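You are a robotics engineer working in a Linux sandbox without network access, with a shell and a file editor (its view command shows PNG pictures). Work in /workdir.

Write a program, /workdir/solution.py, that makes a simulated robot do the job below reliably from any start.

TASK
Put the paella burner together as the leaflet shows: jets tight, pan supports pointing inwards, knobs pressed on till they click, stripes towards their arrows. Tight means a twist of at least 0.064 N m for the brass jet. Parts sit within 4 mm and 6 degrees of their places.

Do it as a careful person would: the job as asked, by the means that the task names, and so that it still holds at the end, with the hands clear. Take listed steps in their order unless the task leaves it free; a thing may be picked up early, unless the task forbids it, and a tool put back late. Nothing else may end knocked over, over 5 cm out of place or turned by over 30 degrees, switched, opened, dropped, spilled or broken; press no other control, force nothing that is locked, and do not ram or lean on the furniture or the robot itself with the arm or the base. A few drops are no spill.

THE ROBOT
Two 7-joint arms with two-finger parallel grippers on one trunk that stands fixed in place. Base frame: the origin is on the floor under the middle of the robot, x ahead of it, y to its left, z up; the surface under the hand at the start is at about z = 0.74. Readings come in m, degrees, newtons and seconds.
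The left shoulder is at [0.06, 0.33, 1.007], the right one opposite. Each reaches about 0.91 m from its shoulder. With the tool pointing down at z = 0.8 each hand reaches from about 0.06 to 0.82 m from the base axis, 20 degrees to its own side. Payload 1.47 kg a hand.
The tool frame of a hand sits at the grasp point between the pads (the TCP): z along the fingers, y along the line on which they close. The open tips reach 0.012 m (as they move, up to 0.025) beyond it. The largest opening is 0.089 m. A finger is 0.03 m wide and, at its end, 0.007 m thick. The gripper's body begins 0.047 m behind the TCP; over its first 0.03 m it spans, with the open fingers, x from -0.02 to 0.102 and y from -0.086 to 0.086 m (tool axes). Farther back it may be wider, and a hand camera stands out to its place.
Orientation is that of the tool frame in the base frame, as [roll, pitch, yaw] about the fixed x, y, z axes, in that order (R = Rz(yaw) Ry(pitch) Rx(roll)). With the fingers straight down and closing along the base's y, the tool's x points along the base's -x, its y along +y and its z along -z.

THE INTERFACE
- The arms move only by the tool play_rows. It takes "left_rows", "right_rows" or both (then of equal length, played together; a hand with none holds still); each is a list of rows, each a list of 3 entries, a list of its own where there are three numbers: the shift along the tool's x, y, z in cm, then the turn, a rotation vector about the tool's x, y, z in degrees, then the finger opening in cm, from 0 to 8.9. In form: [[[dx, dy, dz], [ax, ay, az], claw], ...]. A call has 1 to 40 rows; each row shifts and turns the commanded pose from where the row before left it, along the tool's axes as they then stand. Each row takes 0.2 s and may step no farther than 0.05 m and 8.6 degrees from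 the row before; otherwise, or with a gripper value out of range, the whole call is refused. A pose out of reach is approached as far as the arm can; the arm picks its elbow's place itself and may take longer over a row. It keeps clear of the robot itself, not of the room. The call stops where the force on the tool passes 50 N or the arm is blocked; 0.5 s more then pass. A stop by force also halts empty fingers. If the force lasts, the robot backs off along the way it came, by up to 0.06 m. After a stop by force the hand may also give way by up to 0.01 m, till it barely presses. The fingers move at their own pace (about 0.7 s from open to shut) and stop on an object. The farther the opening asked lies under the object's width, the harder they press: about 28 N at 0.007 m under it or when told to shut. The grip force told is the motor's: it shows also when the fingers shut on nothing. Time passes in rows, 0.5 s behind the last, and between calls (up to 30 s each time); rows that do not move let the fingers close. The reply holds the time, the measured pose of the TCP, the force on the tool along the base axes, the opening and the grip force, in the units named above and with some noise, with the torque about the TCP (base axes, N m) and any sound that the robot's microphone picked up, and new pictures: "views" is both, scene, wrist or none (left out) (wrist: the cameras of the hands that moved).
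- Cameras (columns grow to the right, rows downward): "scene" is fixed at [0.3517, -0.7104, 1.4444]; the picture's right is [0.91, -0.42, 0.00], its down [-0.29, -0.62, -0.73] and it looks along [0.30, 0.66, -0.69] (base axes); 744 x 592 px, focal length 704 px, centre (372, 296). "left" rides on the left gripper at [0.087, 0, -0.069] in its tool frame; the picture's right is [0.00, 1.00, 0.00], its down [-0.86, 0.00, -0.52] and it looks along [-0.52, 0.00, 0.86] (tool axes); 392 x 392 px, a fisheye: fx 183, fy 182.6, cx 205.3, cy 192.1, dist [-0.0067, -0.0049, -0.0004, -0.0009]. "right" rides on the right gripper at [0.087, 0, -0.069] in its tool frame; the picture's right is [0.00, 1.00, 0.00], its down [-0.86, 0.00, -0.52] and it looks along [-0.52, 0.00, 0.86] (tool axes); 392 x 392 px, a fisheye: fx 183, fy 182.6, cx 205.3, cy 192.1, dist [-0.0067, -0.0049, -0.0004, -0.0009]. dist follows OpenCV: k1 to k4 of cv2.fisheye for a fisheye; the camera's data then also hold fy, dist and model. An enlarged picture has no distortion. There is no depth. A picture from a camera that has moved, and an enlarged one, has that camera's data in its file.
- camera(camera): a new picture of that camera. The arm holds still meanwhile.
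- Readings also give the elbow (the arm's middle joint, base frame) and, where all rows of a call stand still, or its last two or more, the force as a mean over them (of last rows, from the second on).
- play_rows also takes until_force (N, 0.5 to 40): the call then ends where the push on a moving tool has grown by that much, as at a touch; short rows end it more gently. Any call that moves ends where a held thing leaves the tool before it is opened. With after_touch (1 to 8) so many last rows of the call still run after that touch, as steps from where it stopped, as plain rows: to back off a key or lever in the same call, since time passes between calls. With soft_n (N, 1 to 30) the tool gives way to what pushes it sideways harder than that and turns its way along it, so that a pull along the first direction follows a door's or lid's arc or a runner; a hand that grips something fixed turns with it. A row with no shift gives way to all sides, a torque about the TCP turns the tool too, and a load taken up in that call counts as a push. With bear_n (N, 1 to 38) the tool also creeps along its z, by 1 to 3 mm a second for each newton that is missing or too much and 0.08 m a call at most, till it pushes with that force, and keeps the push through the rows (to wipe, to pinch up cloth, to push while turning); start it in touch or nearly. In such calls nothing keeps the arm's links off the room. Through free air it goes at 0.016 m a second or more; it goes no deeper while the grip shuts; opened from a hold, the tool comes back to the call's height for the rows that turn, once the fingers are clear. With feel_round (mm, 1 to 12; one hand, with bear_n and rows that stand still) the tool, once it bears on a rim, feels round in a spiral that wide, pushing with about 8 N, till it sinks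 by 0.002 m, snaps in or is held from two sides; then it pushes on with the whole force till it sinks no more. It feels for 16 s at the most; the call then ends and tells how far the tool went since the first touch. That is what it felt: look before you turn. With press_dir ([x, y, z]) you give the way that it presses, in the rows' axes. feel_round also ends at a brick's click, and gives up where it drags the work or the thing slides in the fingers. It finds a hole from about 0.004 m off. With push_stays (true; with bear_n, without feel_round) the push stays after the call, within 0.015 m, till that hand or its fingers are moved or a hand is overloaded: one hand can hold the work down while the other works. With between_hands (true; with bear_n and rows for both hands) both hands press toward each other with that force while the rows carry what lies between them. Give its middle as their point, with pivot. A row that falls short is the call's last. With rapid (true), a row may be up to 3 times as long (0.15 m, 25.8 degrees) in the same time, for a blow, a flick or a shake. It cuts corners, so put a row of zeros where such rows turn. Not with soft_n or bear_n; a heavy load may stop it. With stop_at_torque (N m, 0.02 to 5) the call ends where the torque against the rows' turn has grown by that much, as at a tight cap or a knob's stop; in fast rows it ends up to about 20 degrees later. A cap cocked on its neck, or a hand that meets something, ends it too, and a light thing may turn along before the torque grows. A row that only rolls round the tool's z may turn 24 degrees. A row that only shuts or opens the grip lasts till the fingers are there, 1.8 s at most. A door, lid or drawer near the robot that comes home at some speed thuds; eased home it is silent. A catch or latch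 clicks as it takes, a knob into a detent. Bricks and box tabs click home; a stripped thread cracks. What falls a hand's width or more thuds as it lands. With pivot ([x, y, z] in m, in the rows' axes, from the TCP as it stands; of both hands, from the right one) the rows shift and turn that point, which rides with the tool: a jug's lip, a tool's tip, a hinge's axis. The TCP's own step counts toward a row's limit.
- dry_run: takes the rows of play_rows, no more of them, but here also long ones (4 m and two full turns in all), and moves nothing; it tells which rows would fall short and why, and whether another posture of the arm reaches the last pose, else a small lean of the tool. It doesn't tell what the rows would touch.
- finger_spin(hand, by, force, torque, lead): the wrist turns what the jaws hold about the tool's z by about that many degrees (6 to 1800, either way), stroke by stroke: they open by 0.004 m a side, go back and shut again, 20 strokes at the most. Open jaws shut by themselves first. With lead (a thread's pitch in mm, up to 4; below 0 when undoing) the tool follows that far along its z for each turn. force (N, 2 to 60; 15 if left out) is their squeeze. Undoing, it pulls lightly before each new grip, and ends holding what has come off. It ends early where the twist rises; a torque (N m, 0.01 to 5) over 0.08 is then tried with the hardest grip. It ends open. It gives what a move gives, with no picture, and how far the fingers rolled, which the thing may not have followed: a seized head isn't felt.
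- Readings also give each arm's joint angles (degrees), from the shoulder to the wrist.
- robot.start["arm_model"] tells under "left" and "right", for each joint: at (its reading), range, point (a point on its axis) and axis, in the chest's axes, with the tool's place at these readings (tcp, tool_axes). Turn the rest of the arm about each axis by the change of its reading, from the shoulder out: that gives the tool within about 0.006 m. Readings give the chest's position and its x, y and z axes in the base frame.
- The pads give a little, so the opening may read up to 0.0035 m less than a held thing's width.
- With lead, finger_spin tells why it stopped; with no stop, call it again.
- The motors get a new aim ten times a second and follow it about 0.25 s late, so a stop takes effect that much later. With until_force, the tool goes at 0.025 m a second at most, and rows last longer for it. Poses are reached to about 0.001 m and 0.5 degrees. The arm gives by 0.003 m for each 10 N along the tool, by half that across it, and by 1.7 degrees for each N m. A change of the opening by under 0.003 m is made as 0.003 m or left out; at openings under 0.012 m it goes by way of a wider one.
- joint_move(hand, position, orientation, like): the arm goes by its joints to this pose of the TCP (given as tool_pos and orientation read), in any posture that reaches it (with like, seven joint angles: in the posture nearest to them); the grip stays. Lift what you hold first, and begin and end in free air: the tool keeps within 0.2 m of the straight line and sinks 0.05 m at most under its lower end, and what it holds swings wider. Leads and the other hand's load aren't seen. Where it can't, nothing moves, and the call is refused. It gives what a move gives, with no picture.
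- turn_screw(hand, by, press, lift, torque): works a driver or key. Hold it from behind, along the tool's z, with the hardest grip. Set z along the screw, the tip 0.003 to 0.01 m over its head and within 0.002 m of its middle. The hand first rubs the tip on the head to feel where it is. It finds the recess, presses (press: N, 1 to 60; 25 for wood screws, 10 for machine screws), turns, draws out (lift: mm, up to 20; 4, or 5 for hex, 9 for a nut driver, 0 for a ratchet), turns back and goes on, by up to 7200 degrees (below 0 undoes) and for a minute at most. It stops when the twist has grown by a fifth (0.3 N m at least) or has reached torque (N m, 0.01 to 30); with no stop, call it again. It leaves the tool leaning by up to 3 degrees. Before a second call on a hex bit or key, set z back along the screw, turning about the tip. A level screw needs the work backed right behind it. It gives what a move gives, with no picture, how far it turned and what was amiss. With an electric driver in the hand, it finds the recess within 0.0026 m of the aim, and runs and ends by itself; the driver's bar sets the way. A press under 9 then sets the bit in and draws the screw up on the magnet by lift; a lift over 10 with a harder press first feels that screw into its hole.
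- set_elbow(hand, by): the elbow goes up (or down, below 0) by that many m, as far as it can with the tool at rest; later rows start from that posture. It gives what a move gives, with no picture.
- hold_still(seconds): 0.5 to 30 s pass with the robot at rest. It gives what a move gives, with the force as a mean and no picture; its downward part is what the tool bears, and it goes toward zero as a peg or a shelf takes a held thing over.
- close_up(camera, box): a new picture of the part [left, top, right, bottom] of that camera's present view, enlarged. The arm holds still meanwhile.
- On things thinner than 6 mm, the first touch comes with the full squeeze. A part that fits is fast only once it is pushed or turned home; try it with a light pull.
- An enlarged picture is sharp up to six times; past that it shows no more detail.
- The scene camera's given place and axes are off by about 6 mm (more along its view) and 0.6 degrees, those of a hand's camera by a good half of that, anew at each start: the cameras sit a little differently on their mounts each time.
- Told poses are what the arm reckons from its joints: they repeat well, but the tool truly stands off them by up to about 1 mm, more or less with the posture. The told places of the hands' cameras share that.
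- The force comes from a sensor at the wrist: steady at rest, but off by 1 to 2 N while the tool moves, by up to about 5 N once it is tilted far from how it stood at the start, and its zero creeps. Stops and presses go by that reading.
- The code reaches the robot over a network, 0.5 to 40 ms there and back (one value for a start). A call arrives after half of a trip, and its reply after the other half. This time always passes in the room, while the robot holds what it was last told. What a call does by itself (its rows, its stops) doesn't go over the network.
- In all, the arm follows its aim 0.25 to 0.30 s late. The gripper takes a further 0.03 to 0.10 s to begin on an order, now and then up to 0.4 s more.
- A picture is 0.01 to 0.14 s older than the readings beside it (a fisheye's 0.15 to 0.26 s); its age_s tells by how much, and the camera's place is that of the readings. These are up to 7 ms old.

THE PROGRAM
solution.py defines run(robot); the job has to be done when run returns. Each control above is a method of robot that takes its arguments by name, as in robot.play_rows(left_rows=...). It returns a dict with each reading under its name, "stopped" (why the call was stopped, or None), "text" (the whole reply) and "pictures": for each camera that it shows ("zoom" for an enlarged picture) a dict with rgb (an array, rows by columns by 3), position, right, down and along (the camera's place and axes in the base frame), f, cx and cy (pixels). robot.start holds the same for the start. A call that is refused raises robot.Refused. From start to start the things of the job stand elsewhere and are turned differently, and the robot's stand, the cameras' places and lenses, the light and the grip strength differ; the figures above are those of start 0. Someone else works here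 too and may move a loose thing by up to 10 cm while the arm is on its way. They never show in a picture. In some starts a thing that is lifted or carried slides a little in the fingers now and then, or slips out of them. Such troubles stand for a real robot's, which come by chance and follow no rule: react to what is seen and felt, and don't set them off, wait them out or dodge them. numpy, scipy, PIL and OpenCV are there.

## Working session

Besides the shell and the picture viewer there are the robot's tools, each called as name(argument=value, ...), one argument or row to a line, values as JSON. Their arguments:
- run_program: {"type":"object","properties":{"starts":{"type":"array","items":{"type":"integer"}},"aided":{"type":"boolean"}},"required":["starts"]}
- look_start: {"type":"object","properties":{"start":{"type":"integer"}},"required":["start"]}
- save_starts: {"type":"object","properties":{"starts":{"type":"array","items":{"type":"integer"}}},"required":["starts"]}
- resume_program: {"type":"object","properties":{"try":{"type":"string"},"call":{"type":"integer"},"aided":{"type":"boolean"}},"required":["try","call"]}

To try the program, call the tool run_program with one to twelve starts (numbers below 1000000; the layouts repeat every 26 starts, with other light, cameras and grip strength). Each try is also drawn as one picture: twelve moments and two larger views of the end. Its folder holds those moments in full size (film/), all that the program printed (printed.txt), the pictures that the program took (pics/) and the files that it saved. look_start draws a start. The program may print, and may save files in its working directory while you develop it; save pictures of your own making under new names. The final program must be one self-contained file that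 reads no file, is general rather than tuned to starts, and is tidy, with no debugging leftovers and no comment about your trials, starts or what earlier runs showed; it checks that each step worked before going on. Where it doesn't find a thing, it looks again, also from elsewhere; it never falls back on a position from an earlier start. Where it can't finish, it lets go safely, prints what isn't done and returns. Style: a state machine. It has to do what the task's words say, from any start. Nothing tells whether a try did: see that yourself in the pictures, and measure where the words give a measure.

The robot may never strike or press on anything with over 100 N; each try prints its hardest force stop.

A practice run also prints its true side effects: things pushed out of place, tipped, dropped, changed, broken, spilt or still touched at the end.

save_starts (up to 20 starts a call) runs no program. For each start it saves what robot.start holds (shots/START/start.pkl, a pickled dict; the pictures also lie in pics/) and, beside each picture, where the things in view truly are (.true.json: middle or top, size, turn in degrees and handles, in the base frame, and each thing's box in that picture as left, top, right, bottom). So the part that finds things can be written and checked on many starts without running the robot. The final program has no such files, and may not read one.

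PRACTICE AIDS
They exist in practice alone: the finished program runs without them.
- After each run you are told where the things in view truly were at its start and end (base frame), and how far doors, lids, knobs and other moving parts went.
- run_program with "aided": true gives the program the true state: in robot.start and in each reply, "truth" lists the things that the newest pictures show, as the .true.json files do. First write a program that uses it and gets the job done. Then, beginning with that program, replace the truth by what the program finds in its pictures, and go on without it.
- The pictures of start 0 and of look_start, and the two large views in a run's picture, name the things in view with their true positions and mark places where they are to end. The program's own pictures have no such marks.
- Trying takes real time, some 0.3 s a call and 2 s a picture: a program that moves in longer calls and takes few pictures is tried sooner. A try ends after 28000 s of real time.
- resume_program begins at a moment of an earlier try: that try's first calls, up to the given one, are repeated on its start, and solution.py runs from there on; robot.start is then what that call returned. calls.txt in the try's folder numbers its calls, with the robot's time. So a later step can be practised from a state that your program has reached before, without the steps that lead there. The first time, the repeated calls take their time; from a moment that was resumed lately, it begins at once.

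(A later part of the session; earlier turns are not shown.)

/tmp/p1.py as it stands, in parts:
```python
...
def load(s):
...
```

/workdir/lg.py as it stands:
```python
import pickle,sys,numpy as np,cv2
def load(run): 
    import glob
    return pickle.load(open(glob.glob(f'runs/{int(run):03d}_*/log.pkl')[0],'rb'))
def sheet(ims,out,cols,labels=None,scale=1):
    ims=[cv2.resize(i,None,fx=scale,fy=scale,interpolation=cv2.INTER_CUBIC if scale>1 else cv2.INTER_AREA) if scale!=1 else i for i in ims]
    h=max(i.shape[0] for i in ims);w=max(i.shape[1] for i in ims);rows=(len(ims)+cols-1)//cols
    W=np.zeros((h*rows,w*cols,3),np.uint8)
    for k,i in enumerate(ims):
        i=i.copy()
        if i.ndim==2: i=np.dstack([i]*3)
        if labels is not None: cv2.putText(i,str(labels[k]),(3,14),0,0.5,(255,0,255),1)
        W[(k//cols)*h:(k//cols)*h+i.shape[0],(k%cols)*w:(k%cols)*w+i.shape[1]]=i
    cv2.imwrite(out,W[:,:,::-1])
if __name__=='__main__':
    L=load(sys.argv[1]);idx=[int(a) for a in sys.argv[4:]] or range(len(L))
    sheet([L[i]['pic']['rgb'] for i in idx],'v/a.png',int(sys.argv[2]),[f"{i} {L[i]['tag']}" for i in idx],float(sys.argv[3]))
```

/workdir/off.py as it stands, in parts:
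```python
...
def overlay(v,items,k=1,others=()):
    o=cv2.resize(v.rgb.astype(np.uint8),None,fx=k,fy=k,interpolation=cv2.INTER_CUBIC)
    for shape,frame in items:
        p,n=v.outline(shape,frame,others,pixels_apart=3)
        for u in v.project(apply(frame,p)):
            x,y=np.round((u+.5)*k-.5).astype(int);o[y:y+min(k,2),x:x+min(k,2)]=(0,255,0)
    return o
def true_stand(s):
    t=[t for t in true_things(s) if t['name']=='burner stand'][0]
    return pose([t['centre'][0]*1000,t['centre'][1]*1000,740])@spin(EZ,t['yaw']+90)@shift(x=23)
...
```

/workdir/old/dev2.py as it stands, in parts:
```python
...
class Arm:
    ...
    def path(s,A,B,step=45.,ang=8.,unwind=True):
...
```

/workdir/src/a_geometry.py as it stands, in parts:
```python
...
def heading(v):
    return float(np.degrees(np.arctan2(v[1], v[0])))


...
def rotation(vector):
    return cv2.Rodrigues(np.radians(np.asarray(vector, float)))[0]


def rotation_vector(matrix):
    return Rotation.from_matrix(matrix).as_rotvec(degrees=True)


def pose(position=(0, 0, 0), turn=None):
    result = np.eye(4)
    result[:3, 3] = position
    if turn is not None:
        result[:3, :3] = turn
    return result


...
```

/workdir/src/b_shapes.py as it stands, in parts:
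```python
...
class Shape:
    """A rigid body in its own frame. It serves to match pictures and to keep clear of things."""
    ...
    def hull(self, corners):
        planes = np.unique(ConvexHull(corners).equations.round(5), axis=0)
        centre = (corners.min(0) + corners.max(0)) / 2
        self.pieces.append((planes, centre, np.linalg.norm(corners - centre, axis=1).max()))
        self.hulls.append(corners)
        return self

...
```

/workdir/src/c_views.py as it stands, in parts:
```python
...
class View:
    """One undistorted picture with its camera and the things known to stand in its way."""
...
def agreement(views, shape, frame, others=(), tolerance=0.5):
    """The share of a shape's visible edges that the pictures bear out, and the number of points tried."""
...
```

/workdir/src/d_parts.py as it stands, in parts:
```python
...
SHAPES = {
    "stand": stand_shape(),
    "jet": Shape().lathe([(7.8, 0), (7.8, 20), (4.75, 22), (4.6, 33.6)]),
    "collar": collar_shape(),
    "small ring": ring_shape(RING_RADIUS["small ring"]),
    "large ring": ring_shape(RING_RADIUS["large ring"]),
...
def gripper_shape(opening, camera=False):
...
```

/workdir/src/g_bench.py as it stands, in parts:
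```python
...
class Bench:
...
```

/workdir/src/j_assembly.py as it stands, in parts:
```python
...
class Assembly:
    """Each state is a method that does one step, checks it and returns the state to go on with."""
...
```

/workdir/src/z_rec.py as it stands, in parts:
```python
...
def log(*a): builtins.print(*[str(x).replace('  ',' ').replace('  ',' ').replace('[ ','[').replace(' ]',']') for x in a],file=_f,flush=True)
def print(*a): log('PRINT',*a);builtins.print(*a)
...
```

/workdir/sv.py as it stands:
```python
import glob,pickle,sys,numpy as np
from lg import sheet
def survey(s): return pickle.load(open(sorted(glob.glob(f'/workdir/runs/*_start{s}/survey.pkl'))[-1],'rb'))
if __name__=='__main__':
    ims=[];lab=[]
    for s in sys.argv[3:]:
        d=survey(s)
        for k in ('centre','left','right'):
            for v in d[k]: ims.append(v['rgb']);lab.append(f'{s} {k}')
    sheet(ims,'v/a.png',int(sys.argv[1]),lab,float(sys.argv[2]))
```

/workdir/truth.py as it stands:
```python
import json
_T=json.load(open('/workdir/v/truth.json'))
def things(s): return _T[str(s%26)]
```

run_program(
  starts=[25,2,16,4],
  aided=true,
)

```text
start 25: the program ran to its end; ended at 1349 s after 630 calls; force stops 0; side effects: none; picture: runs/021_start25/film.png
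truly, at the start (base frame, m): burner stand middle [0.571, -0.02, 0.768], turned -93.0 degrees; air collar middle [0.424, 0.263, 0.762], turned -162.0 degrees; large burner ring middle [0.634, 0.32, 0.759], turned -39.0 degrees; air collar middle [0.446, 0.307, 0.762], turned -8.0 degrees; small burner ring middle [0.618, 0.305, 0.759], turned -92.0 degrees; pan support middle [0.683, -0.283, 0.788], turned -93.0 degrees; pan support middle [0.613, -0.279, 0.788], turned -93.0 degrees; pan support middle [0.676, -0.403, 0.788], turned -93.0 degrees; pan support middle [0.607, -0.399, 0.788], turned -93.0 degrees; brass jet middle [0.555, -0.276, 0.758], turned -150.0 degrees; gas knob middle [0.504, -0.26, 0.762], turned -66.0 degrees; brass jet middle [0.573, -0.331, 0.758], turned 151.0 degrees; gas knob middle [0.552, -0.387, 0.762], turned -56.0 degrees; ring board middle [0.575, 0.306, 0.745], turned -92.0 degrees; support board middle [0.565, -0.331, 0.76], turned -93.0 degrees
truly, at the end (base frame, m): burner stand middle [0.571, -0.02, 0.768], turned -93.0 degrees; air collar middle [0.502, -0.018, 0.772], turned -145.0 degrees; large burner ring middle [0.594, -0.023, 0.793], turned -93.0 degrees; air collar middle [0.549, -0.019, 0.772], turned -127.0 degrees; small burner ring middle [0.595, -0.022, 0.793], turned -93.0 degrees; pan support middle [0.525, -0.083, 0.797], turned -137.0 degrees; pan support middle [0.532, 0.046, 0.797], turned 132.0 degrees; pan support middle [0.662, 0.04, 0.797], turned 42.0 degrees; pan support middle [0.656, -0.09, 0.797], turned -48.0 degrees; brass jet middle [0.549, -0.019, 0.777], turned 49.0 degrees; gas knob middle [0.439, -0.046, 0.79], turned -93.0 degrees; brass jet middle [0.502, -0.017, 0.777], turned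 49.0 degrees; gas knob middle [0.443, 0.018, 0.79], turned -93.0 degrees; support board middle [0.565, -0.331, 0.76], turned -93.0 degrees; ring board middle [0.575, 0.306, 0.745], turned -92.0 degrees
Setback: the close pictures do not match the stand.
Setback: the close pictures do not match the stand.
Setback: the close pictures do not match the stand.
Setback: the fingers did not close on the collar.
Setback: the hand met something on its way down to the small ring.
The burner is put together.

start 2: the program ran to its end; ended at 1288 s after 591 calls; force stops 0; side effects: none; picture: runs/021_start2/film.png
truly, at the start (base frame, m): burner stand middle [0.688, 0.117, 0.768], turned -92.0 degrees; air collar middle [0.574, 0.541, 0.762], turned 37.0 degrees; large burner ring middle [0.741, 0.424, 0.759], turned -96.0 degrees; air collar middle [0.599, 0.397, 0.762], turned 128.0 degrees; small burner ring middle [0.742, 0.424, 0.759], turned -96.0 degrees; pan support middle [0.79, -0.118, 0.788], turned -90.0 degrees; pan support middle [0.72, -0.118, 0.788], turned -90.0 degrees; pan support middle [0.79, -0.238, 0.788], turned -90.0 degrees; pan support middle [0.72, -0.238, 0.788], turned -90.0 degrees; brass jet middle [0.668, -0.183, 0.758], turned -127.0 degrees; gas knob middle [0.534, -0.159, 0.762], turned 12.0 degrees; brass jet middle [0.637, -0.099, 0.758], turned -64.0 degrees; gas knob middle [0.606, -0.181, 0.762], turned 169.0 degrees
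truly, at the end (base frame, m): burner stand middle [0.688, 0.117, 0.768], turned -92.0 degrees; air collar middle [0.667, 0.118, 0.772], turned 21.0 degrees; large burner ring middle [0.712, 0.117, 0.793], turned -92.0 degrees; air collar middle [0.62, 0.119, 0.772], turned 111.0 degrees; small burner ring middle [0.712, 0.116, 0.793], turned -92.0 degrees; pan support middle [0.645, 0.053, 0.797], turned -137.0 degrees; pan support middle [0.648, 0.184, 0.797], turned 133.0 degrees; pan support middle [0.774, 0.05, 0.797], turned -47.0 degrees; pan support middle [0.778, 0.179, 0.797], turned 43.0 degrees; brass jet middle [0.666, 0.118, 0.777], turned 103.0 degrees; gas knob middle [0.559, 0.153, 0.79], turned -92.0 degrees; brass jet middle [0.619, 0.119, 0.777], turned -134.0 degrees; gas knob middle [0.557, 0.089, 0.79], turned -92.0 degrees; ring board middle [0.699, 0.428, 0.745], turned -96.0 degrees
Setback: the fingers did not close on the jet.
Setback: something is in the way where the support was to be set down.
The burner is put together.

start 16: the program ran to its end; ended at 2016 s after 906 calls; force stops 0; side effects: none; picture: runs/021_start16/film.png
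truly, at the start (base frame, m): burner stand middle [0.707, 0.124, 0.768], turned -89.0 degrees; air collar middle [0.637, 0.55, 0.762], turned 141.0 degrees; large burner ring middle [0.746, 0.415, 0.759], turned -90.0 degrees; air collar middle [0.521, 0.421, 0.751], turned -90.0 degrees; small burner ring middle [0.746, 0.415, 0.759], turned -90.0 degrees; pan support middle [0.79, -0.118, 0.788], turned -90.0 degrees; pan support middle [0.72, -0.118, 0.788], turned -90.0 degrees; pan support middle [0.79, -0.238, 0.788], turned -90.0 degrees; pan support middle [0.72, -0.238, 0.788], turned -90.0 degrees; brass jet middle [0.604, -0.215, 0.758], turned -2.0 degrees; gas knob middle [0.574, -0.119, 0.762], turned -121.0 degrees; brass jet middle [0.518, -0.102, 0.758], turned -27.0 degrees; gas knob middle [0.65, -0.229, 0.762], turned 24.0 degrees
truly, at the end (base frame, m): burner stand middle [0.707, 0.124, 0.768], turned -89.0 degrees; air collar middle [0.686, 0.124, 0.772], turned 98.0 degrees; large burner ring middle [0.73, 0.126, 0.793], turned -88.0 degrees; air collar middle [0.638, 0.123, 0.772], turned -21.0 degrees; small burner ring middle [0.732, 0.124, 0.793], turned -88.0 degrees; pan support middle [0.664, 0.188, 0.797], turned 136.0 degrees; pan support middle [0.794, 0.191, 0.797], turned 46.0 degrees; pan support middle [0.667, 0.058, 0.797], turned -134.0 degrees; pan support middle [0.797, 0.061, 0.797], turned -44.0 degrees; brass jet middle [0.638, 0.122, 0.777], turned 12.0 degrees; gas knob middle [0.577, 0.153, 0.79], turned -88.0 degrees; brass jet middle [0.685, 0.123, 0.777], turned 41.0 degrees; gas knob middle [0.578, 0.089, 0.79], turned -89.0 degrees; ring board middle [0.704, 0.415, 0.745], turned -90.0 degrees
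Setback: something is in the way where the support was to be set down.
Setback: something is in the way where the support was to be set down.
Setback: something is in the way where the support was to be set down.
Setback: something is in the way where the support was to be set down.
Setback: something is in the way where the support was to be set down.
Setback: something is in the way where the support was to be set down.
Setback: something is in the way where the support was to be set down.
Setback: something is in the way where the support was to be set down.
Setback: something is in the way where the support was to be set down.
Setback: the fingers did not close on the support.
Setback: the fingers did not close on the support.
The burner is put together.

start 4: the program ran to its end; ended at 1153 s after 525 calls; force stops 0; side effects: none; picture: runs/021_start4/film.png
truly, at the start (base frame, m): burner stand middle [0.649, -0.018, 0.768], turned -93.0 degrees; air collar middle [0.517, 0.314, 0.762], turned -129.0 degrees; large burner ring middle [0.676, 0.327, 0.759], turned -103.0 degrees; air collar middle [0.462, 0.341, 0.762], turned 13.0 degrees; small burner ring middle [0.69, 0.32, 0.759], turned -98.0 degrees; pan support middle [0.74, -0.288, 0.788], turned -97.0 degrees; pan support middle [0.67, -0.28, 0.788], turned -97.0 degrees; pan support middle [0.726, -0.407, 0.788], turned -97.0 degrees; pan support middle [0.656, -0.399, 0.788], turned -97.0 degrees; brass jet middle [0.588, -0.255, 0.767], turned -97.0 degrees; gas knob middle [0.532, -0.307, 0.762], turned -67.0 degrees; brass jet middle [0.625, -0.329, 0.758], turned 14.0 degrees; gas knob middle [0.606, -0.385, 0.762], turned -21.0 degrees; ring board middle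 [0.619, 0.307, 0.745], turned -91.0 degrees; support board middle [0.619, -0.329, 0.76], turned -97.0 degrees
truly, at the end (base frame, m): burner stand middle [0.649, -0.018, 0.768], turned -93.0 degrees; air collar middle [0.627, -0.017, 0.772], turned 126.0 degrees; large burner ring middle [0.672, -0.018, 0.793], turned -93.0 degrees; air collar middle [0.58, -0.014, 0.772], turned 22.0 degrees; small burner ring middle [0.672, -0.019, 0.793], turned -93.0 degrees; pan support middle [0.604, -0.08, 0.797], turned -138.0 degrees; pan support middle [0.734, -0.087, 0.797], turned -48.0 degrees; pan support middle [0.61, 0.049, 0.797], turned 132.0 degrees; pan support middle [0.74, 0.043, 0.797], turned 42.0 degrees; brass jet middle [0.627, -0.017, 0.777], turned -82.0 degrees; gas knob middle [0.518, -0.043, 0.79], turned -93.0 degrees; brass jet middle [0.58, -0.014, 0.777], turned -9.0 degrees; gas knob middle [0.521, 0.021, 0.79], turned -92.0 degrees; support board middle [0.618, -0.329, 0.76], turned -97.0 degrees; ring board middle [0.619, 0.307, 0.745], turned -91.0 degrees
Setback: the fingers did not close on the collar.
The burner is put together.
```

```bash
cd /workdir; tail -qn1 runs/021_*/log.txt; grep -v "^ *#" runs/021_start4/log.txt | cut -c1-200 | head -90
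```

```text
END 2016s sim, 1751s real, cpu 208, calls 906
END 1288s sim, 1062s real, cpu 110, calls 591
END 1349s sim, 1106s real, cpu 115, calls 630
END 1153s sim, 1017s real, cpu 78, calls 525
= locate_stand
= calibrate
 CAL [672. -19.2 740.] -2.8 [-0. -0.1 0.]
= survey
 PARTS je[627 -329 758] je[587 -255 770] co[462 340 762] co[518 313 762] sm[687 319 758] la[672 327 758] su[669 -288 802] su[655 -406 802] su[739 -297 802] su[724 -415 802] kn[606 -385 760] kn[531 -30
 STUDY jet [587.2 -254.6 767.] t0 h0 TRUTH d[0.8 -0.4 -0.] t0 y-97.0 moved [0.6 0.1 -0.] like 0.89
== 114s PICK jet right g0 cost 0.0 fits True -> [627.1 -17. 777.] t0 h27
 STAND [-0.1 0.2 -0.] agree [0.79, 320.0]
 HOLD d [0.1 -0. 0.7] r [-0. -0. 0.] agree [0.59, 134.0] nominal: [627.2 -17.3 839.9] t0 h27 TRUTH d[0.8 0.3 -0.9] t0 y-85.0
= fit
 LEVEL [-0.1 -0.1 3.3]
= tighten
= inspect
 SEATED jet [627.1 -17. 777.] t0 h-3 TRUTH d[-0.1 -0. 0.] t0 y-82.0
 STUDY jet [625.1 -330.3 757.8] t90 h14 TRUTH d[-0.1 0.3 0.2] t90 y-76.0 moved [0.8 -0.8 -0.] like 0.85
== 261s PICK jet right g13 cost 3.1 fits False -> [495.8 -201.8 757.8] t90 h113
 HOLD d [0. -0.1 0.] r [0. -0.3 -0.] agree [0.72, 134.0] nominal: [495.9 -202.4 862.6] t90 h113 TRUTH d[0.1 0.4 0.4] t90 y24.0
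= set_down
 LEVEL [-0. 0.2 0.1]
 STUDY jet [495.5 -201.7 758.] t90 h113 TRUTH d[0.5 0.7 -0.] t90 y23.0 moved [-0.2 0.1 0.] like 0.92
== 313s PICK jet left g4 cost 1.6 fits False -> [527.2 196.7 767.] t0 h-1
 HOLD d [0. 0.1 -0.1] r [-0. -0.1 -0.] agree [0.88, 130.0] nominal: [527.1 196. 872.2] t0 h-1 TRUTH d[-1.1 -0. -0.2] t1 y8.0
= set_down
 LEVEL [0. 0.1 0.5]
 STUDY jet [526.6 196.8 767.] t0 h0 TRUTH d[0.4 0.2 -0.] t0 y8.0 moved [-0.8 -0.1 -0.6] like 0.87
== 358s PICK jet left g0 cost 0.0 fits True -> [580.2 -14.7 777.] t0 h-33
 STAND [0. -0.2 -0.] agree [0.86, 389.0]
 HOLD d [-0.1 -0. -0.1] r [0. -0.2 -0.] agree [0.5, 135.0] nominal: [579.6 -14.1 838.8] t0 h-33 TRUTH d[0.4 0.1 0.2] t1 y-9.0
= fit
 LEVEL [0.3 -0.4 3.]
= tighten
= inspect
 SEATED jet [580.2 -14.7 777.] t0 h-3 TRUTH d[-0.2 0.7 0.] t0 y-9.0
 STUDY collar [517.4 314. 762.] t0 h-0 TRUTH d[-0.4 0. -0.] t0 y-129.0 moved [-0.4 0.8 0.] like 1.0
== 494s PICK collar left g0 cost 0.1 fits True -> [627.1 -17. 772.] t0 h-33
PRINT Setback: the fingers did not close on the collar.
= recover
 STUDY collar None moved False like False
= search
 PARTS co[462 340 762] co[497 257 762] sm[687 319 758] la[672 327 758] su[669 -288 802] su[655 -406 802] su[739 -297 802] su[724 -415 802] kn[606 -385 760] kn[531 -308 761]
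 STUDY collar [497.4 256.7 762.] t0 h-0 TRUTH d[-0.4 0.3 0.] t0 y-125.0 moved [0.2 0.2 -0.] like 1.0
== 540s PICK collar left g2 cost 0.2 fits True -> [627.1 -17. 772.] t0 h-123
 STAND [-0.1 0.2 0.] agree [0.74, 360.0]
 HOLD d [0.1 -0.1 -0.4] r [-0. -0.1 -0.] agree [0.94, 205.0] nominal: [627.2 -17.3 834.] t0 h-123 TRUTH d[-0.2 0.3 0.] t0 y126.0
= fit
 LEVEL [-0.3 -0.3 -0.4]
= inspect
 SEATED collar [627.1 -17. 772.] t0 h-3 TRUTH d[-0.1 -0. 0.] t0 y126.0
 STUDY collar [461.7 340.9 762.] t0 h-0 TRUTH d[0.3 0.1 -0.] t0 y13.0 moved [-0.5 0.9 0.] like 1.0
== 595s PICK collar left g2 cost 0.2 fits True -> [580.2 -14.7 772.] t0 h-3
 STAND [0.1 -0.2 -0.] agree [0.83, 411.0]
 HOLD d [0.4 -0.1 0.4] r [0. -0.4 0.] agree [1.0, 214.0] nominal: [579.9 -14.9 833.8] t0 h-3 TRUTH d[1.1 -0.1 -0.8] t0 y11.0
= fit
 LEVEL [-0.5 1.2 0.6]
= inspect
 SEATED collar [580.2 -14.7 772.] t0 h-3 TRUTH d[-0.2 0.7 0.] t0 y22.0
 STUDY small ring [688.8 319. 759.2] t1 h-8 TRUTH d[1.2 1. -0.2] t0 y-98.0 moved [0.3 0.2 1.4] like 0.91
== 661s PICK small ring left g7 cost 0.1 fits True -> [672.1 -19.2 793.] t0 h-3
 STAND [-0.2 0.1 -0.] agree [0.72, 299.0]
 HOLD d [-0.2 0. 0.1] r [-0. -0.4 -0.] agree [0.61, 199.0] nominal: [672.3 -18.7 855.4] t0 h-3 TRUTH d[0.7 0.7 -0.4] t1 y-93.0
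= fit
 LEVEL [-0.2 -0.8 -0.4]
= inspect
 SEATED small ring [672.1 -19.2 793.] t0 h-3 TRUTH d[-0.1 0.2 0.] t0 y-93.0
 STUDY large ring [675.7 326. 758.7] t1 h-12 TRUTH d[0.3 1. 0.3] t0 y-103.0 moved [0.2 -0.4 0.3] like 0.7
== 715s PICK large ring left g7 cost 0.7 fits True -> [672.1 -19.2 793.] t0 h-3
 STAND [-0.4 0.2 0.] agree [0.77, 222.0]
 HOLD d [-0.2 -0. 0.4] r [0. -1.4 -0.] agree [0.56, 169.0] nominal: [671.6 -18.9 854.2] t0 h-3 TRUTH d[0.4 0.9 -0.2] t1 y-93.0
= fit
 LEVEL [1.1 -0.7 0.5]
= inspect
 SEATED large ring [672.1 -19.2 793.] t0 h-3 TRUTH d[-0.1 1.2 0.] t0 y-93.0
 STUDY support [655.8 -398. 788.1] t0 h-97 TRUTH d[0.2 -1. -0.1] t1 y-97.0 moved [0.3 0. -0.] like 0.94
== 771s PICK support right g5 cost 0.5 fits True -> [740.9 43.3 798.] t0 h42
 STAND [-0.2 0.2 0.] agree [0.86, 245.0]
 HOLD d [-0. 0. -0.4] r [-0. 0.1 0.] agree [0.65, 52.0] nominal: [741. 43.8 860.8] t0 h42 TRUTH d[1. 1.2 -0.8] t1 y42.0
= fit
 LEVEL [-1.4 -1.5 0.4]
= inspect
 SEATED support [740.9 43.3 798.] t0 h42 TRUTH d[-0.9 -0.3 -1.] t3 y42.0
 STUDY support [669.6 -279.3 788.4] t1 h-97 TRUTH d[0.4 -0.7 -0.4] t1 y-97.0 moved [0.1 0.5 -0.] like 0.9
== 831s PICK support right g15 cost 0.2 fits True -> [734.5 -88.1 798.] t0 h-48
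 STAND [-0.2 0.1 -0.] agree [0.7, 307.0]
 HOLD d [-0. -0. 0.8] r [0. 0.7 -0.] agree [0.69, 207.0] nominal: [734.7 -88. 860.2] t0 h-47 TRUTH d[0.3 -0. -1.2] t2 y-47.0
= fit
 LEVEL [-2.7 -0.8 0.8]
= inspect
 SEATED support [734.5 -88.1 798.] t0 h-48 TRUTH d[-0.5 1.1 -1.] t3 y-48.0
 STUDY support [725.1 -406.5 787.9] t1 h-97 TRUTH d[-0.1 -0.5 -0.9] t2 y-97.0 moved [-0.3 -0. -0.] like 0.94
== 886s PICK support right g10 cost 0.2 fits True -> [609.6 49.7 798.] t0 h132
```

View /workdir/runs/021_start4/film.png

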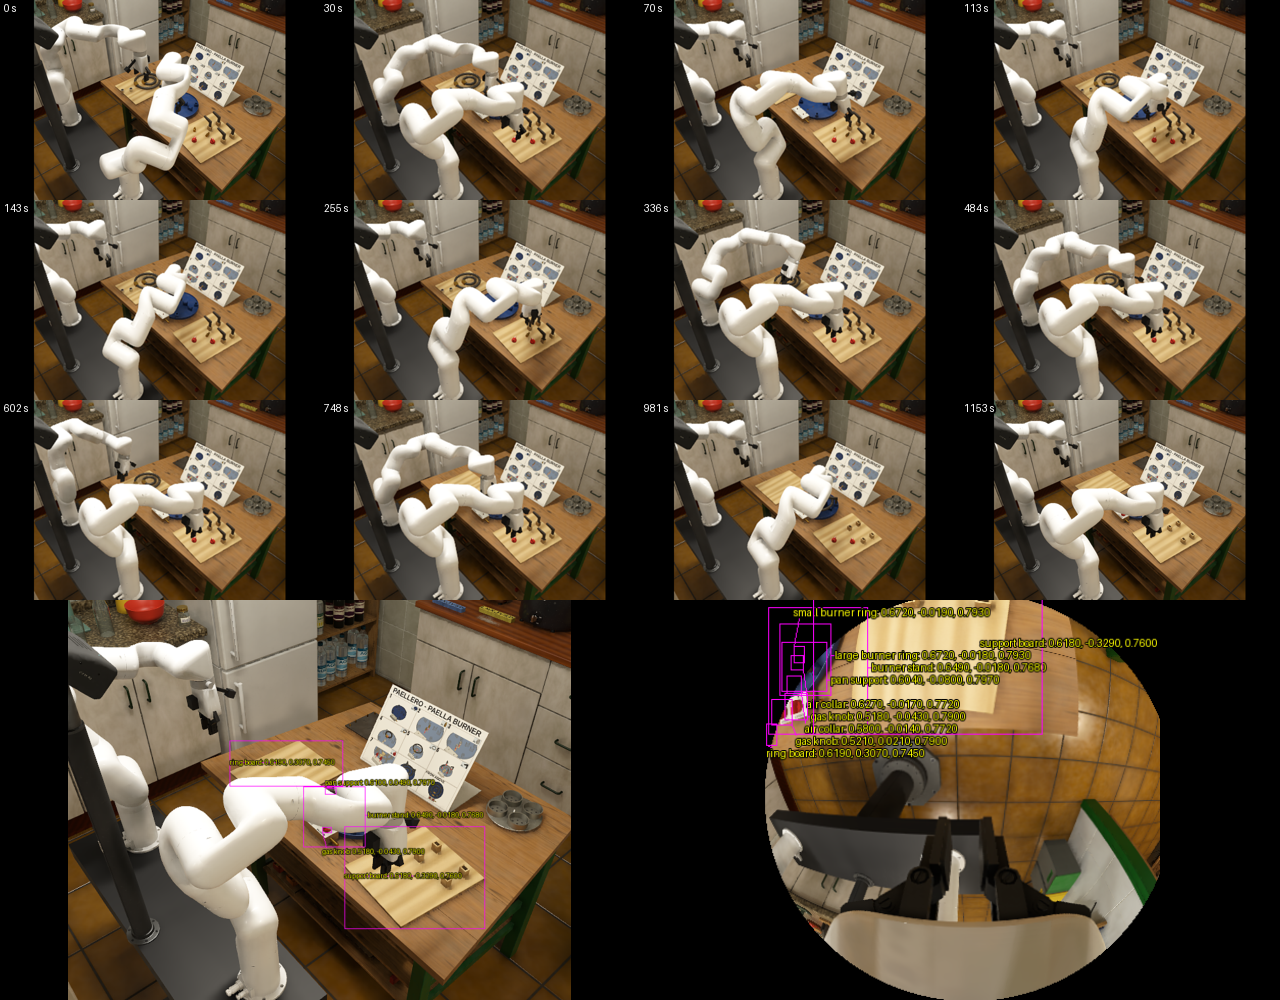

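```bash
cd /workdir && cat > ctx.sh <<'E'
#!/bin/bash
# ctx.sh RUN [before] [after] [max] [pattern]
grep -B${2:-4} -A${3:-2} -m${4:-3} -E "${5:-PRINT Setback|Traceback}" runs/$1*/log.txt | sed -E 's/ \| stopped: / STOP /; s/stopped in row/row/; s/\((left|right) hand\)//; s/play/p/' | cut -c1-${W:-190}
E
chmod +x ctx.sh; ./ctx.sh 021_start25 0 0 3; ./ctx.sh 021_start25 5 7 2 "PRINT Setback: the (fing|hand)"; echo; ./ctx.sh 021_start2/ 6 6 2
```

```text
PRINT Setback: the close pictures do not match the stand.
--
PRINT Setback: the close pictures do not match the stand.
--
PRINT Setback: the close pictures do not match the stand.
 #286 712s l p14  [424.7 262.4 883.2] q [19 -1 -8 130 -1 65 -4] w32.4 f [-0.4 0.2 0.8] 
 #287 715s l p11 until=3.0 [423.9 263.3 843.8] q [19 3 -8 133 -1 59 -3] w32.4 f [-0.4 0.1 0.8] 
 #288 718s l p12 until=3.0 [424.8 264. 796.1] q [18 9 -8 136 0 50 -5] w32.4 f [-0.6 0.1 0.6] 
 #289 720s l p11 until=3.0 [423.7 263. 784.4] q [18 11 -7 136 1 48 -5] w32.4 f [-0.4 0.1 0.6] 
 #290 722s l p1  [423.8 263. 784.3] q [18 11 -7 136 1 49 -5] w0.0 f [-0.4 0.1 0.7] 
PRINT Setback: the fingers did not close on the collar.
= recover
 #291 723s l p1  [423.8 263. 784.3] q [18 11 -7 136 1 49 -5] w32.8 f [-0.4 0. 0.7] 
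 #292 725s l p8  [423.3 262.9 882.9] q [18 -1 -7 131 -1 65 -4] w32.8 f [-0.5 -0.1 0.6] 
 #293 729s l p14  [426.2 269.3 879.6] q [21 -12 -11 145 -4 46 -78] w32.8 f [-0.4 -0.1 0.6] 
 #296 735s l p23  [418.4 260.6 880.] q [4 -13 7 146 2 47 79] w32.8 f [-0.7 0.1 0.6] 
 STUDY collar None moved False like False
= search
--
== 824s PICK small ring left g38 cost 1.3 fits False -> [633.7 320.8 759.] t0 h90
 #352 830s l p19  [649.5 337.6 880.5] q [1 28 -3 94 2 59 -48] w26.9 f [-0.5 -0.2 0.6] 
 #353 833s l p11 until=3.0 [649. 336.4 836.5] q [1 31 -2 96 2 53 -48] w26.9 f [-0.5 -0.2 0.8] 
 #354 836s l p12 until=3.0 [649.7 336.2 789.8] q [1 36 -2 98 2 48 -48] w26.9 f [-0.4 -0.1 0.7] 
 #355 838s l p11 until=3.0 [650.3 336.9 785.1] q [1 36 -2 98 2 47 -49] w26.9 f [-0.3 -0.1 0.7] row 7 : TOUCH; 
PRINT Setback: the hand met something on its way down to the small ring.
= recover
 #356 840s l p7  [649.5 337.2 880.7] q [1 27 -2 94 1 58 -48] w26.9 f [-0.6 -0.1 0.7] 
 #357 842s l p5  [627.6 298.9 911.6] q [5 22 -2 98 1 61 -40] w26.9 f [-0.4 0. 0.7] 
 #360 847s l p16  [620.7 315.5 911.9] q [15 21 -16 100 7 60 54] w26.9 f [-0.4 -0.2 0.5] 
 STUDY small ring [617. 305.3 758.7] t1 h-1 TRUTH d[1. -0.3 0.3] t0 y-92.0 moved [0.3 0.2 -0.] like 0.91
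== 848s PICK small ring left g44 cost 1.3 fits False -> [633.7 320.8 759.] t0 h0
 #363 852s l p11  [618.2 350.3 879.9] q [5 22 -8 103 4 55 -5] w26.9 f [-0.5 -0.3 0.7] 
grep: runs/021_start2/*/log.txt: No such file or directory
```

```bash
cd /workdir && grep -v "^ *#" runs/021_start16/log.txt | grep -E -A12 -m2 "PICK support" | cut -c1-170 | head -40; ./ctx.sh 021_start16 4 0 1;  ./ctx.sh 021_start16 6 3 1 "PRINT Setback: the fing"
```

```text
== 802s PICK support right g4 cost 1.8 fits False -> [633.7 21.3 798.] t0 h47
 STAND [-0.3 -0.1 0.] agree [0.93, 327.0]
 HOLD d [-0.1 0.1 -0.] r [-0. 0.3 0.] agree [0.81, 73.0] nominal: [634.2 21.2 860.5] t0 h47 TRUTH d[0.8 1.8 -0.5] t1 y47.0
= set_down
PRINT Setback: something is in the way where the support was to be set down.
= recover
 STUDY support [720.1 -237.6 788.3] t0 h-90 TRUTH d[-0.1 -0.4 -1.3] t2 y-90.0 moved [0.4 0.5 -6.1] like 0.94
== 869s PICK support right g3 cost 1.9 fits False -> [633.7 21.3 798.] t0 h47
 STAND [-0.4 0.5 0.] agree [0.96, 390.0]
 HOLD d [0. 0.1 0.3] r [0. 0.6 0.] agree [0.89, 78.0] nominal: [633.6 22.1 860.] t0 h47 TRUTH d[1.4 1.9 -0.] t2 y47.0
= set_down
PRINT Setback: something is in the way where the support was to be set down.
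= recover
 STUDY support [720.6 -237.8 788.] t0 h-90 TRUTH d[-0.6 -0.2 0.] t1 y-90.0 moved [-0. -0.1 0.] like 0.95
== 934s PICK support right g14 cost 1.9 fits False -> [633.7 21.3 798.] t0 h47
 STAND [-1. 0.2 0.] agree [0.76, 270.0]
 HOLD d [-0.1 0. 0.9] r [-0. -0. 0.] agree [0.57, 234.0] nominal: [633.4 21. 859.9] t0 h47 TRUTH d[0.6 1. -0.9] t1 y47.0
= set_down
PRINT Setback: something is in the way where the support was to be set down.
= recover
 HOLD d [-0.1 0.1 -0.] r [-0. 0.3 0.] agree [0.81, 73.0] nominal: [634.2 21.2 860.5] t0 h47 TRUTH d[0.8 1.8 -0.5] t1 y47.0
= set_down
 #334 835s r p3 until=3.0 [646.5 37.2 893.6] q [12 40 27 81 -17 48 -7] w10.0 f [0.2 -0.9 -1.8] 
 #335 838s r p12 until=3.0 [645.9 37.2 857.] q [11 43 27 83 -20 44 -5] w10.0 f [-0.1 -0.6 -1.6] row 10 : TOUCH; 
PRINT Setback: something is in the way where the support was to be set down.
 STUDY support [791. -232.4 818.] t1 h-88 TRUTH d[-1. -4.6 -31.] t2 y-90.0 moved [0.5 4.3 -0.] like 0.51
== 1482s PICK support right g19 cost 0.7 fits True -> [797.9 60.6 798.] t0 h-43
 #618 1489s r p14  [784.5 -230.7 915.8] q [12 34 -6 100 -15 4 22] w72.0 f [-0.1 -1.1 0.3] 
 #619 1492s r p12 until=3.0 [785.5 -230.8 868.5] q [13 39 -7 99 -15 -1 22] w72.0 f [-0.4 -1. 0.3] 
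 #620 1494s r p11 until=3.0 [785.4 -230.7 855.7] q [14 40 -9 100 -15 -3 23] w72.0 f [-0.2 -1.1 0.4] 
 #621 1496s r p1  [785.4 -230.7 855.8] q [14 40 -9 100 -15 -3 23] w0.0 f [-0.3 -1.1 0.5] 
PRINT Setback: the fingers did not close on the support.
= recover
 #622 1497s r p1  [785.4 -230.7 855.8] q [14 40 -9 100 -15 -3 23] w72.0 f [-0.3 -1.1 0.4] 
 #623 1499s r p5  [785.2 -231.2 878.9] q [13 38 -8 100 -15 -1 22] w72.0 f [-0.7 -0.9 -0.1] 
```

```bash
cd /workdir && cat >> off.py <<'E'

def calls(run):
    f=open(glob.glob(f'/workdir/runs/{run}')[0]+'/calls.pkl','rb');L=[]
    try:
        while 1:L.append(pickle.load(f))
    except EOFError: pass
    return L
def _unpack(d):
    if isinstance(d,dict) and d.get('pictures'): d={**d,'pictures':{k:{**p,'rgb':cv2.imdecode(p['rgb'],-1)} for k,p in d['pictures'].items()}}
    return d
class Replay:
    class Refused(Exception): pass
    def __init__(s,run): s.L=calls(run);s.start=_unpack(s.L[0][2]);s.n=0
    def __getattr__(s,name):
        def call(**k):
            s.n+=1;nm,_,d=s.L[s.n];assert nm==name,(s.n,nm,name)
            if isinstance(d,str): raise s.Refused(d)
            return _unpack(d)
        return call
def dumps(run,tag=None):
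    f=open(glob.glob(f'/workdir/runs/{run}')[0]+'/views.pkl','rb')
    try:
        while 1:
            d=pickle.load(f)
            if tag is None or d['tag']==tag: yield d
    except EOFError: pass
def restore(d):
    """(bench, views) of a dump."""
    b=Bench();b.stand=d['stand'];b.boards=d['boards'];b.leaflet=None if d['leaflet'] is None else Shape().hull(d['leaflet'])
    for p,(k,f,seat) in zip(b.parts,d['parts']): p.frame=f;p.seat=seat
    V=[View(cv2.imdecode(v['rgb'],-1),v['frame'],v['focal'],v['centre'],[(gripper_shape(round(v['width'])) if k=='gripper' else SHAPES[k],f) for k,f in v['blockers']]) for v in d['views']]
    return b,V
E
cat > /tmp/c1.py <<'E'
import sys; sys.path.insert(0,'/workdir')
from off import *
import off
R=Replay('021_start25');A=Assembly(R);_c=off.calibrate;ims=[]
def cal(views,shape,frame):
    f,m=_c(views,shape,frame);print(R.n,frame[:3,3],round(heading(frame[:3,0]),1),'->',f[:3,3],round(heading(f[:3,0]),1),m[:3,3],rotation_vector(m[:3,:3]),[round(agreement([v],shape,f)[0],2) for v in views])
    if len(ims)<4: ims.extend(overlay(v,[(shape,f)]) for v in views)
    return f,m
off.calibrate=cal
st=A.locate_stand
while st!=A.survey:
    try: st=st()
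    except Setback as e: st=A.recover
sheet(ims,'/workdir/v/a.png',4,None,1)
print(true_stand(25)[:3,3],heading(true_stand(25)[:3,0]))
E
python /tmp/c1.py; grep CAL runs/021_start{16,2}/log.txt; ./ctx.sh "021_start2/." 3 3 1
```

```text
20 [591.6 -18.6 740. ] 87.1 -> [594.4 -21.5 740. ] 87.0 [ 2.3 -2.9  3. ] [-0.   0.4  0.2] [0.33, 0.21, 0.37, 0.44]
39 [592.1 -17.8 740. ] 87.2 -> [593.7 -21.  740. ] 87.2 [ 3.5 -2.8  2.5] [ 0.1  0.1 -0. ] [0.47, 0.27, 0.4, 0.43]
59 [591.9 -18.2 740. ] 87.1 -> [594.5 -21.8 740. ] 86.9 [ 2.4 -3.1  2.8] [-0.1  0.4  0.2] [0.32, 0.2, 0.37, 0.42]
78 [591.6 -18.6 740. ] -3.0 -> [593.8 -21.1 740. ] -2.8 [ 3.2 -2.3  2.7] [0.3 0.2 0.1] [0.75, 0.75, 0.88, 0.73]
92 [593.8 -21.1 740. ] -2.8 -> [593.5 -21.  740. ] -2.6 [-1.5  0.   6.4] [-0.3  0.2 -0.3] [0.79, 0.9, 0.86, 0.78]
[594.  -21.2 740. ] -3.0000000000000004
runs/021_start16/log.txt: CAL [730.1 124.2 740.] 1.8 [0. -1.8 -0.]
runs/021_start2/log.txt: CAL [710.6 116.2 740.] -1.7 [-0.5 -0.5 -0.]grep: runs/021_start2/.*/log.txt: No such file or directory
```

View /workdir/v/a.png

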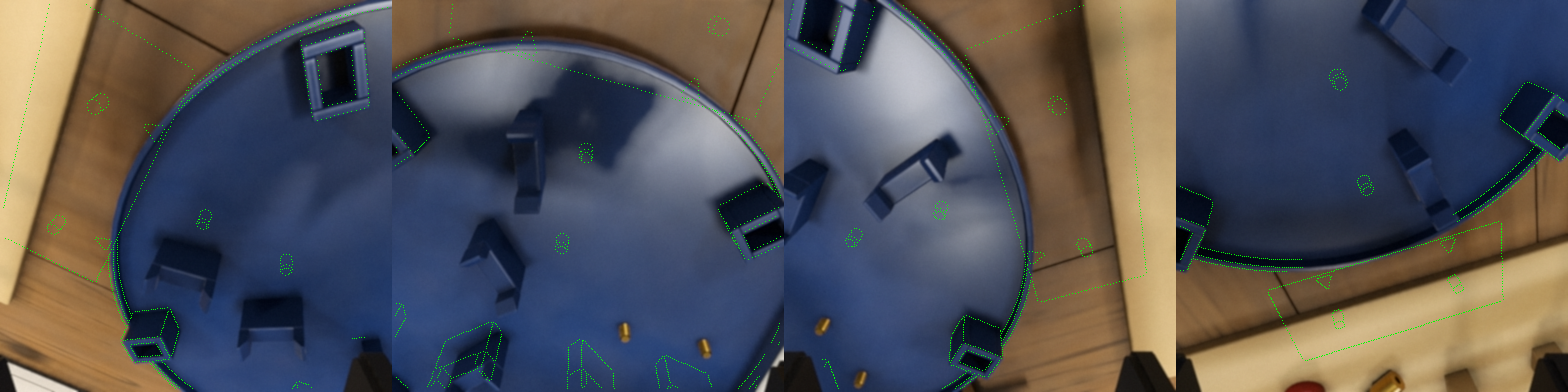

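```bash
cd /workdir && sed -i 's#runs/$1\*/log.txt#runs/$1/log.txt#' ctx.sh; ./ctx.sh 021_start2 3 3 1; ./ctx.sh 021_start4 4 0 1 "LEVEL \[-2.7"; grep -h -E "feel_" runs/021_*/log.txt | sed -E 's/q \[[^]]*\]//; s/the (left|right) tool went since the first touch://; s/stopped in row//; s/the commanded pose.*//' | cut -c1-200; ./ctx.sh 021_start4 3 9 1 "= press"; ./ctx.sh 021_start4 1 7 1 "= tighten"
```

```text
 #123 309s r p12 until=3.0 [635.1 -93.5 788.8] q [-9 51 43 86 -38 58 -70] w24.4 f [0.2 -0.1 0.6] 
 #124 312s r p11 until=3.0 [635.6 -93.6 776.6] q [-9 52 42 86 -39 58 -70] w24.4 f [0.5 0.2 0.5] 
 #125 313s r p1  [635.6 -93.6 776.6] q [-9 52 42 86 -39 58 -70] w0.0 f [0.6 0. 0.7] 
PRINT Setback: the fingers did not close on the jet.
= recover
 #126 314s r p1  [635.6 -93.6 776.6] q [-9 52 42 86 -39 58 -70] w24.9 f [0.7 0.2 0.5] 
 #127 316s r p8  [635.3 -93.6 879.3] q [-11 44 48 82 -34 69 -73] w24.9 f [0.3 -0.1 0.2] 
 #369 858s r p12 until=3.0 [732.8 -90. 862.2] q [-5 51 36 72 -27 52 -11] w64.5 f [1.4 0.2 0.4] row 10 : TOUCH; 
 #370 864s r p8 bear_=6.0 feel_=4.0 [731.5 -87.6 838.4] q [-3 53 34 72 -28 51 -10] w64.5 f [1.7 0.5 0.4] the right tool went since the first touch: [-0.0012, 0.0022, -0.0239] | row 8 : it sa
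 #371 865s r p5 until=3.0 [731.5 -87.6 838.3] q [-3 53 34 72 -28 51 -10] w64.5 f [1.4 0.2 0.9] row 4 : TOUCH; 
 #372 866s r p1  [731.4 -87.6 838.3] q [-3 53 34 72 -28 51 -10] w71.7 f [0.8 0.1 0.7] 
 LEVEL [-2.7 -0.8 0.8]
 #595 1447s l play8 bear_=6.0 feel_=4.0 [805.4 203.1 834.8]  w10.0 f [-1.1 0.6 0.8]  [-0.0016, -0.0004, -0.0235] |  8 (left hand): it sank and bears again, or is held from two sides; 
 #638 1537s r play8 bear_=6.0 feel_=4.0 [797.4 57.8 842.8]  w64.0 f [0.4 -0.3 1.2]  [0.004, -0.0002, -0.0259] |  8 (right hand): it sank and bears again, or is held from two sides; 
 #648 1560s r play8 bear_=6.0 feel_=4.0 [797.1 58.2 842.5]  w64.0 f [0.5 -0.6 0.6]  [0.0033, 0.0012, -0.0237] |  8 (right hand): it sank and bears again, or is held from two sides; 
 #658 1590s r play8 bear_=6.0 feel_=4.0 [794.2 57.8 840.8]  w64.0 f [-0.7 -2.6 5.5]  [0.0009, 0.0015, -0.0009]
 #713 1711s l play8 bear_=6.0 feel_=4.0 [660.5 186.8 838.1]  w64.0 f [-1.5 -2.2 4.8]  [-0.0005, 0.0005, 0.0001]
 #831 1904s l play8 bear_=6.0 feel_=4.0 [574.2 151.6 819.3]  w10.8 f [-1. 0.1 1.5]  [-0.0018, -0.0002, 0.0003] |  8 (left hand): it sank and bears again, or is held from two sides; 
 #407 947s l play8 bear_=6.0 feel_=4.0 [775. 180.4 838.7]  w64.4 f [-1. 0.6 0.7]  [-0.0018, -0.0015, -0.0235] |  8 (left hand): it sank and bears again, or is held from two sides; 
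 #467 1067s l play8 bear_=6.0 feel_=4.0 [648.7 184.6 837.9]  w64.1 f [-2.2 2.1 -0.8]  [-0.0017, -0.0021, -0.0234] |  8 (left hand): it sank and bears again, or is held from two sides; 
 #497 1136s r play8 bear_=6.0 feel_=4.0 [639.7 57.8 837.6]  w64.1 f [0.9 -3.6 4.9]  [-0.0014, 0.0022, 0.0001]
 #270 680s l play8 bear_=6.0 feel_=4.0 [548.7 -18.7 794.1]  w23.8 f [-0.7 -0.2 1.4]  [-0.0009, 0.0014, -0.001] |  8 (left hand): it sank and bears again, or is held from two sides; 
 #451 1022s r play8 bear_=6.0 feel_=4.0 [676.2 52.7 834.9]  w10.1 f [-1.1 0.2 -0.5]  [-0.0005, -0.0011, -0.0227] |  8 (right hand): it sank and bears again, or is held from two sides; 
 #481 1079s r play8 bear_=6.0 feel_=4.0 [668.5 -102. 830.7]  w10.1 f [-0.3 0.4 -0.4]  [-0.0018, 0.0025, -0.0237] |  8 (right hand): it sank and bears again, or is held from two sides; 
 #539 1200s r play8 bear_=6.0 feel_=4.0 [510.6 -95.6 831.2]  w10.1 f [-0.9 0. 4.]  [-0.0002, 0.0003, 0.0]
 #572 1259s r play8 bear_=6.0 feel_=4.0 [441.1 17.2 814.7]  w10.9 f [-0.3 0.4 0.3]  [-0.0009, -0.0011, 0.0002] |  8 (right hand): it sank and bears again, or is held from two sides; 
 #83 155s r play8 bear_=6.0 feel_=4.0 [626.4 -17. 794.2]  w15.6 f [-0.4 -0.3 0.1]  [-0.0004, -0.0002, -0.0001] |  8 (right hand): it sank and bears again, or is held from two sides; 
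 #251 638s l play8 bear_=6.0 feel_=4.0 [579.1 -14. 794.6]  w22.5 f [0.5 -0.5 0.7]  [-0.0018, 0.0009, -0.0043] |  8 (left hand): it sank and bears again, or is held from two sides; 
 #340 809s r play8 bear_=6.0 feel_=4.0 [753.2 54. 835.7]  w9.9 f [0.3 -0.4 0.9]  [-0.0012, -0.0022, -0.0237] |  8 (right hand): it sank and bears again, or is held from two sides; 
 #370 864s r play8 bear_=6.0 feel_=4.0 [731.5 -87.6 838.4]  w64.5 f [1.7 0.5 0.4]  [-0.0012, 0.0022, -0.0239] |  8 (right hand): it sank and bears again, or is held from two sides; 
 #399 931s r play8 bear_=6.0 feel_=4.0 [596.6 63.8 830.7]  w9.9 f [1.6 0. 4.4]  [-0.0004, 0.0005, -0.0001]
 #431 1000s r play8 bear_=6.0 feel_=4.0 [590.4 -92.7 829.8]  w9.9 f [-11.7 -7.3 10.4]  [0.0017, 0.0014, -0.0001]
 #464 1060s r play8 bear_=6.0 feel_=4.0 [520.2 19.9 816.]  w10.8 f [0.2 0.7 1.1]  [-0.0006, -0.0011, 0.0004] |  8 (right hand): it sank and bears again, or is held from two sides; 
 #503 1122s r play8 bear_=6.0 feel_=4.0 [517.3 -43.6 816.]  w10.8 f [-0.3 0.8 0.8]  [-0.0004, -0.0013, -0.0058] |  8 (right hand): it sank and bears again, or is held from two sides; 
 #464 1060s r p8 bear_=6.0 feel_=4.0 [520.2 19.9 816.] q [12 33 28 102 -19 48 51] w10.8 f [0.2 0.7 1.1] the right tool went since the first touch: [-0.0006, -0.0011, 0.0004] | row 8 : it san
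 #465 1061s r p6 until=3.0 [520.4 19.9 816.] q [12 33 28 102 -19 48 51] w10.8 f [0.1 0.4 0.9] row 3 : TOUCH; 
 LEVEL [-0.6 0.7 3.2]
= press
 #466 1063s r p8 bear_=14.0 [520.8 19.9 815.6] q [12 34 28 102 -19 48 51] w10.8 f [-5.5 -3.5 13.1] 
 #467 1064s r p2  [520.8 19.9 815.8] q [12 33 28 102 -19 48 51] w10.8 f [-1.9 -1.5 7.6] 
 #468 1065s r p2  [520.8 19.9 815.9] q [12 33 28 102 -19 48 51] w10.8 f [-0.8 -0.6 4.9] 
 #469 1066s r p2  [520.8 19.9 816.] q [12 33 28 102 -19 48 51] w10.8 f [0. -0.1 3.2] 
 #470 1068s r p8 bear_=22.0 [520.3 20.2 814.5] q [13 34 28 102 -19 48 52] w11.1 f [-8.5 -5.8 21.] heard: snap
 #471 1069s r p2  [520.3 20.1 814.5] q [13 34 28 102 -19 48 51] w11.1 f [-4.4 -2.3 12.4] 
 #472 1070s r p2  [520.3 20.1 814.5] q [13 34 28 102 -19 48 51] w11.1 f [-2.8 -1. 7.6] 
 #473 1071s r p2  [520.2 20.1 814.5] q [13 33 28 102 -19 48 51] w11.1 f [-1.5 0.2 5.3] 
 #474 1072s r p1  [520.2 20.1 814.4] q [13 33 28 102 -19 48 51] w19.2 f [0.5 0.6 0.1] 
 LEVEL [-0.1 -0.1 3.3]
= tighten
 #86 159s r p3  [627.2 -16.4 794.2] q [15 46 19 81 -17 54 12] w24.3 f [-0.1 0.1 0.] 
 #87 227s r fing0 by=1800 lead=1.0 torqu=0.1 [627. -17. 791.8] q [37 45 -12 82 10 52 110] w24.0 f [0.1 0.6 0.] fingers rolled: 1020.0 | strokes: 8 STOP the twist at the wrist rose to the tor
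 #88 239s r fing0 by=1800 lead=1.0 torqu=0.12 [627.1 -17.4 791.7] q [40 46 -15 81 14 54 128] w24.3 f [0.3 0.2 -0.2] fingers rolled: 2.0 | strokes: 2 STOP the twist at the wrist rose to the t
= inspect
 #89 242s r p7  [626.4 -17.5 880.5] q [40 40 -17 77 12 64 129] w24.9 f [0.3 0.3 -0.7] 
 #90 245s r p15  [624.9 -12.8 895.5] q [29 39 0 73 0 67 40] w24.3 f [-0.1 0.6 -0.3] 
 #93 250s r p16  [624.9 -19.3 896.8] q [17 40 18 74 -12 68 -54] w24.3 f [-0.1 0.5 -0.3] 
```

```bash
cd /workdir && cat > /tmp/c2.py <<'E'
import sys; sys.path.insert(0,'/workdir')
from off import *
def tool(d,side): return pose(1000*np.array(d[side+'_tool_pos']),Rotation.from_euler('xyz',d[side+'_orientation'],degrees=True).as_matrix())
E={}
for run in ('021_start4','021_start2','021_start16','021_start25'):
    L=calls(run);last=L[0][2];cmd={s:tool(last,s) for s in('left','right')}
    for n,(name,k,d) in enumerate(L[1:],1):
        if isinstance(d,str) or 'left_tool_pos' not in d: continue
        if name=='play_rows':
            side='left' if 'left_rows' in k else 'right';T=tool(last,side);C=cmd[side]
            for r in k[side+'_rows']:
                D=pose(10*np.array(r[0]),rotation(r[1]));T=T@D;C=C@D
            if not d['stopped'] and 'bear_n' not in k:
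                key=('guard' if 'until_force' in k else 'still' if len(k[side+'_rows'])<3 else 'free')
                E.setdefault(key,[]).append((np.linalg.norm((tool(d,side)-T)[:2,3]),np.linalg.norm((tool(d,side)-C)[:2,3]),np.linalg.norm(rotation_vector(T[:3,:3].T@tool(d,side)[:3,:3]))))
                cmd[side]=C
            else: cmd[side]=tool(d,side)
        elif name!='hold_still': cmd={s:tool(d,s) if k.get('hand')==s else cmd[s] for s in cmd}
        last=d
np.set_printoptions(precision=2)
for k,v in E.items(): print(k,len(v),np.percentile(v,[50,90,99],axis=0).T)
E
python /tmp/c2.py; sed -n '/PICK support right g15/,/LEVEL/p' runs/021_start4/log.txt | tail -12 | cut -c1-120
```

```text
free 732 [[0.52 1.04 2.04]
 [0.71 1.57 2.67]
 [0.22 0.44 0.61]]
guard 496 [[0.48 0.91 1.2 ]
 [0.9  1.95 2.86]
 [0.24 0.45 0.54]]
still 242 [[0.1  0.42 1.43]
 [0.21 1.3  2.71]
 [0.   0.41 0.66]]
 #362 848s r play7  [668.4 -279.5 933.6] q [-19 21 28 103 -18 45 24] w64.5 f [1. -0.2 -1.3] 
 #363 851s r play11  [732. -89.6 931.7] q [-4 46 36 68 -23 59 -13] w64.5 f [1.2 0.2 -1.] 
 #364 853s r play9 until=3.0 [733.3 -89.4 899.9] q [-4 48 35 70 -24 56 -13] w64.5 f [0.6 0.2 -1.] 
 STAND [-0.2 0.1 -0.] agree [0.7, 307.0]
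 HOLD d [-0. -0. 0.8] r [0. 0.7 -0.] agree [0.69, 207.0] nominal: [734.7 -88. 860.2] t0 h-47 TRUTH d[0.3 -0. -1.2] t2 y-
= fit
 #368 856s r play3 until=3.0 [732.7 -88.3 898.7] q [-3 48 35 69 -24 56 -12] w64.5 f [0.7 0.3 -1.3] 
 #369 858s r play12 until=3.0 [732.8 -90. 862.2] q [-5 51 36 72 -27 52 -11] w64.5 f [1.4 0.2 0.4] stopped in row 10 (rig
 #370 864s r play8 bear_=6.0 feel_=4.0 [731.5 -87.6 838.4] q [-3 53 34 72 -28 51 -10] w64.5 f [1.7 0.5 0.4] the right to
 #371 865s r play5 until=3.0 [731.5 -87.6 838.3] q [-3 53 34 72 -28 51 -10] w64.5 f [1.4 0.2 0.9] stopped in row 4 (righ
 #372 866s r play1  [731.4 -87.6 838.3] q [-3 53 34 72 -28 51 -10] w71.7 f [0.8 0.1 0.7] 
 LEVEL [-2.7 -0.8 0.8]
```

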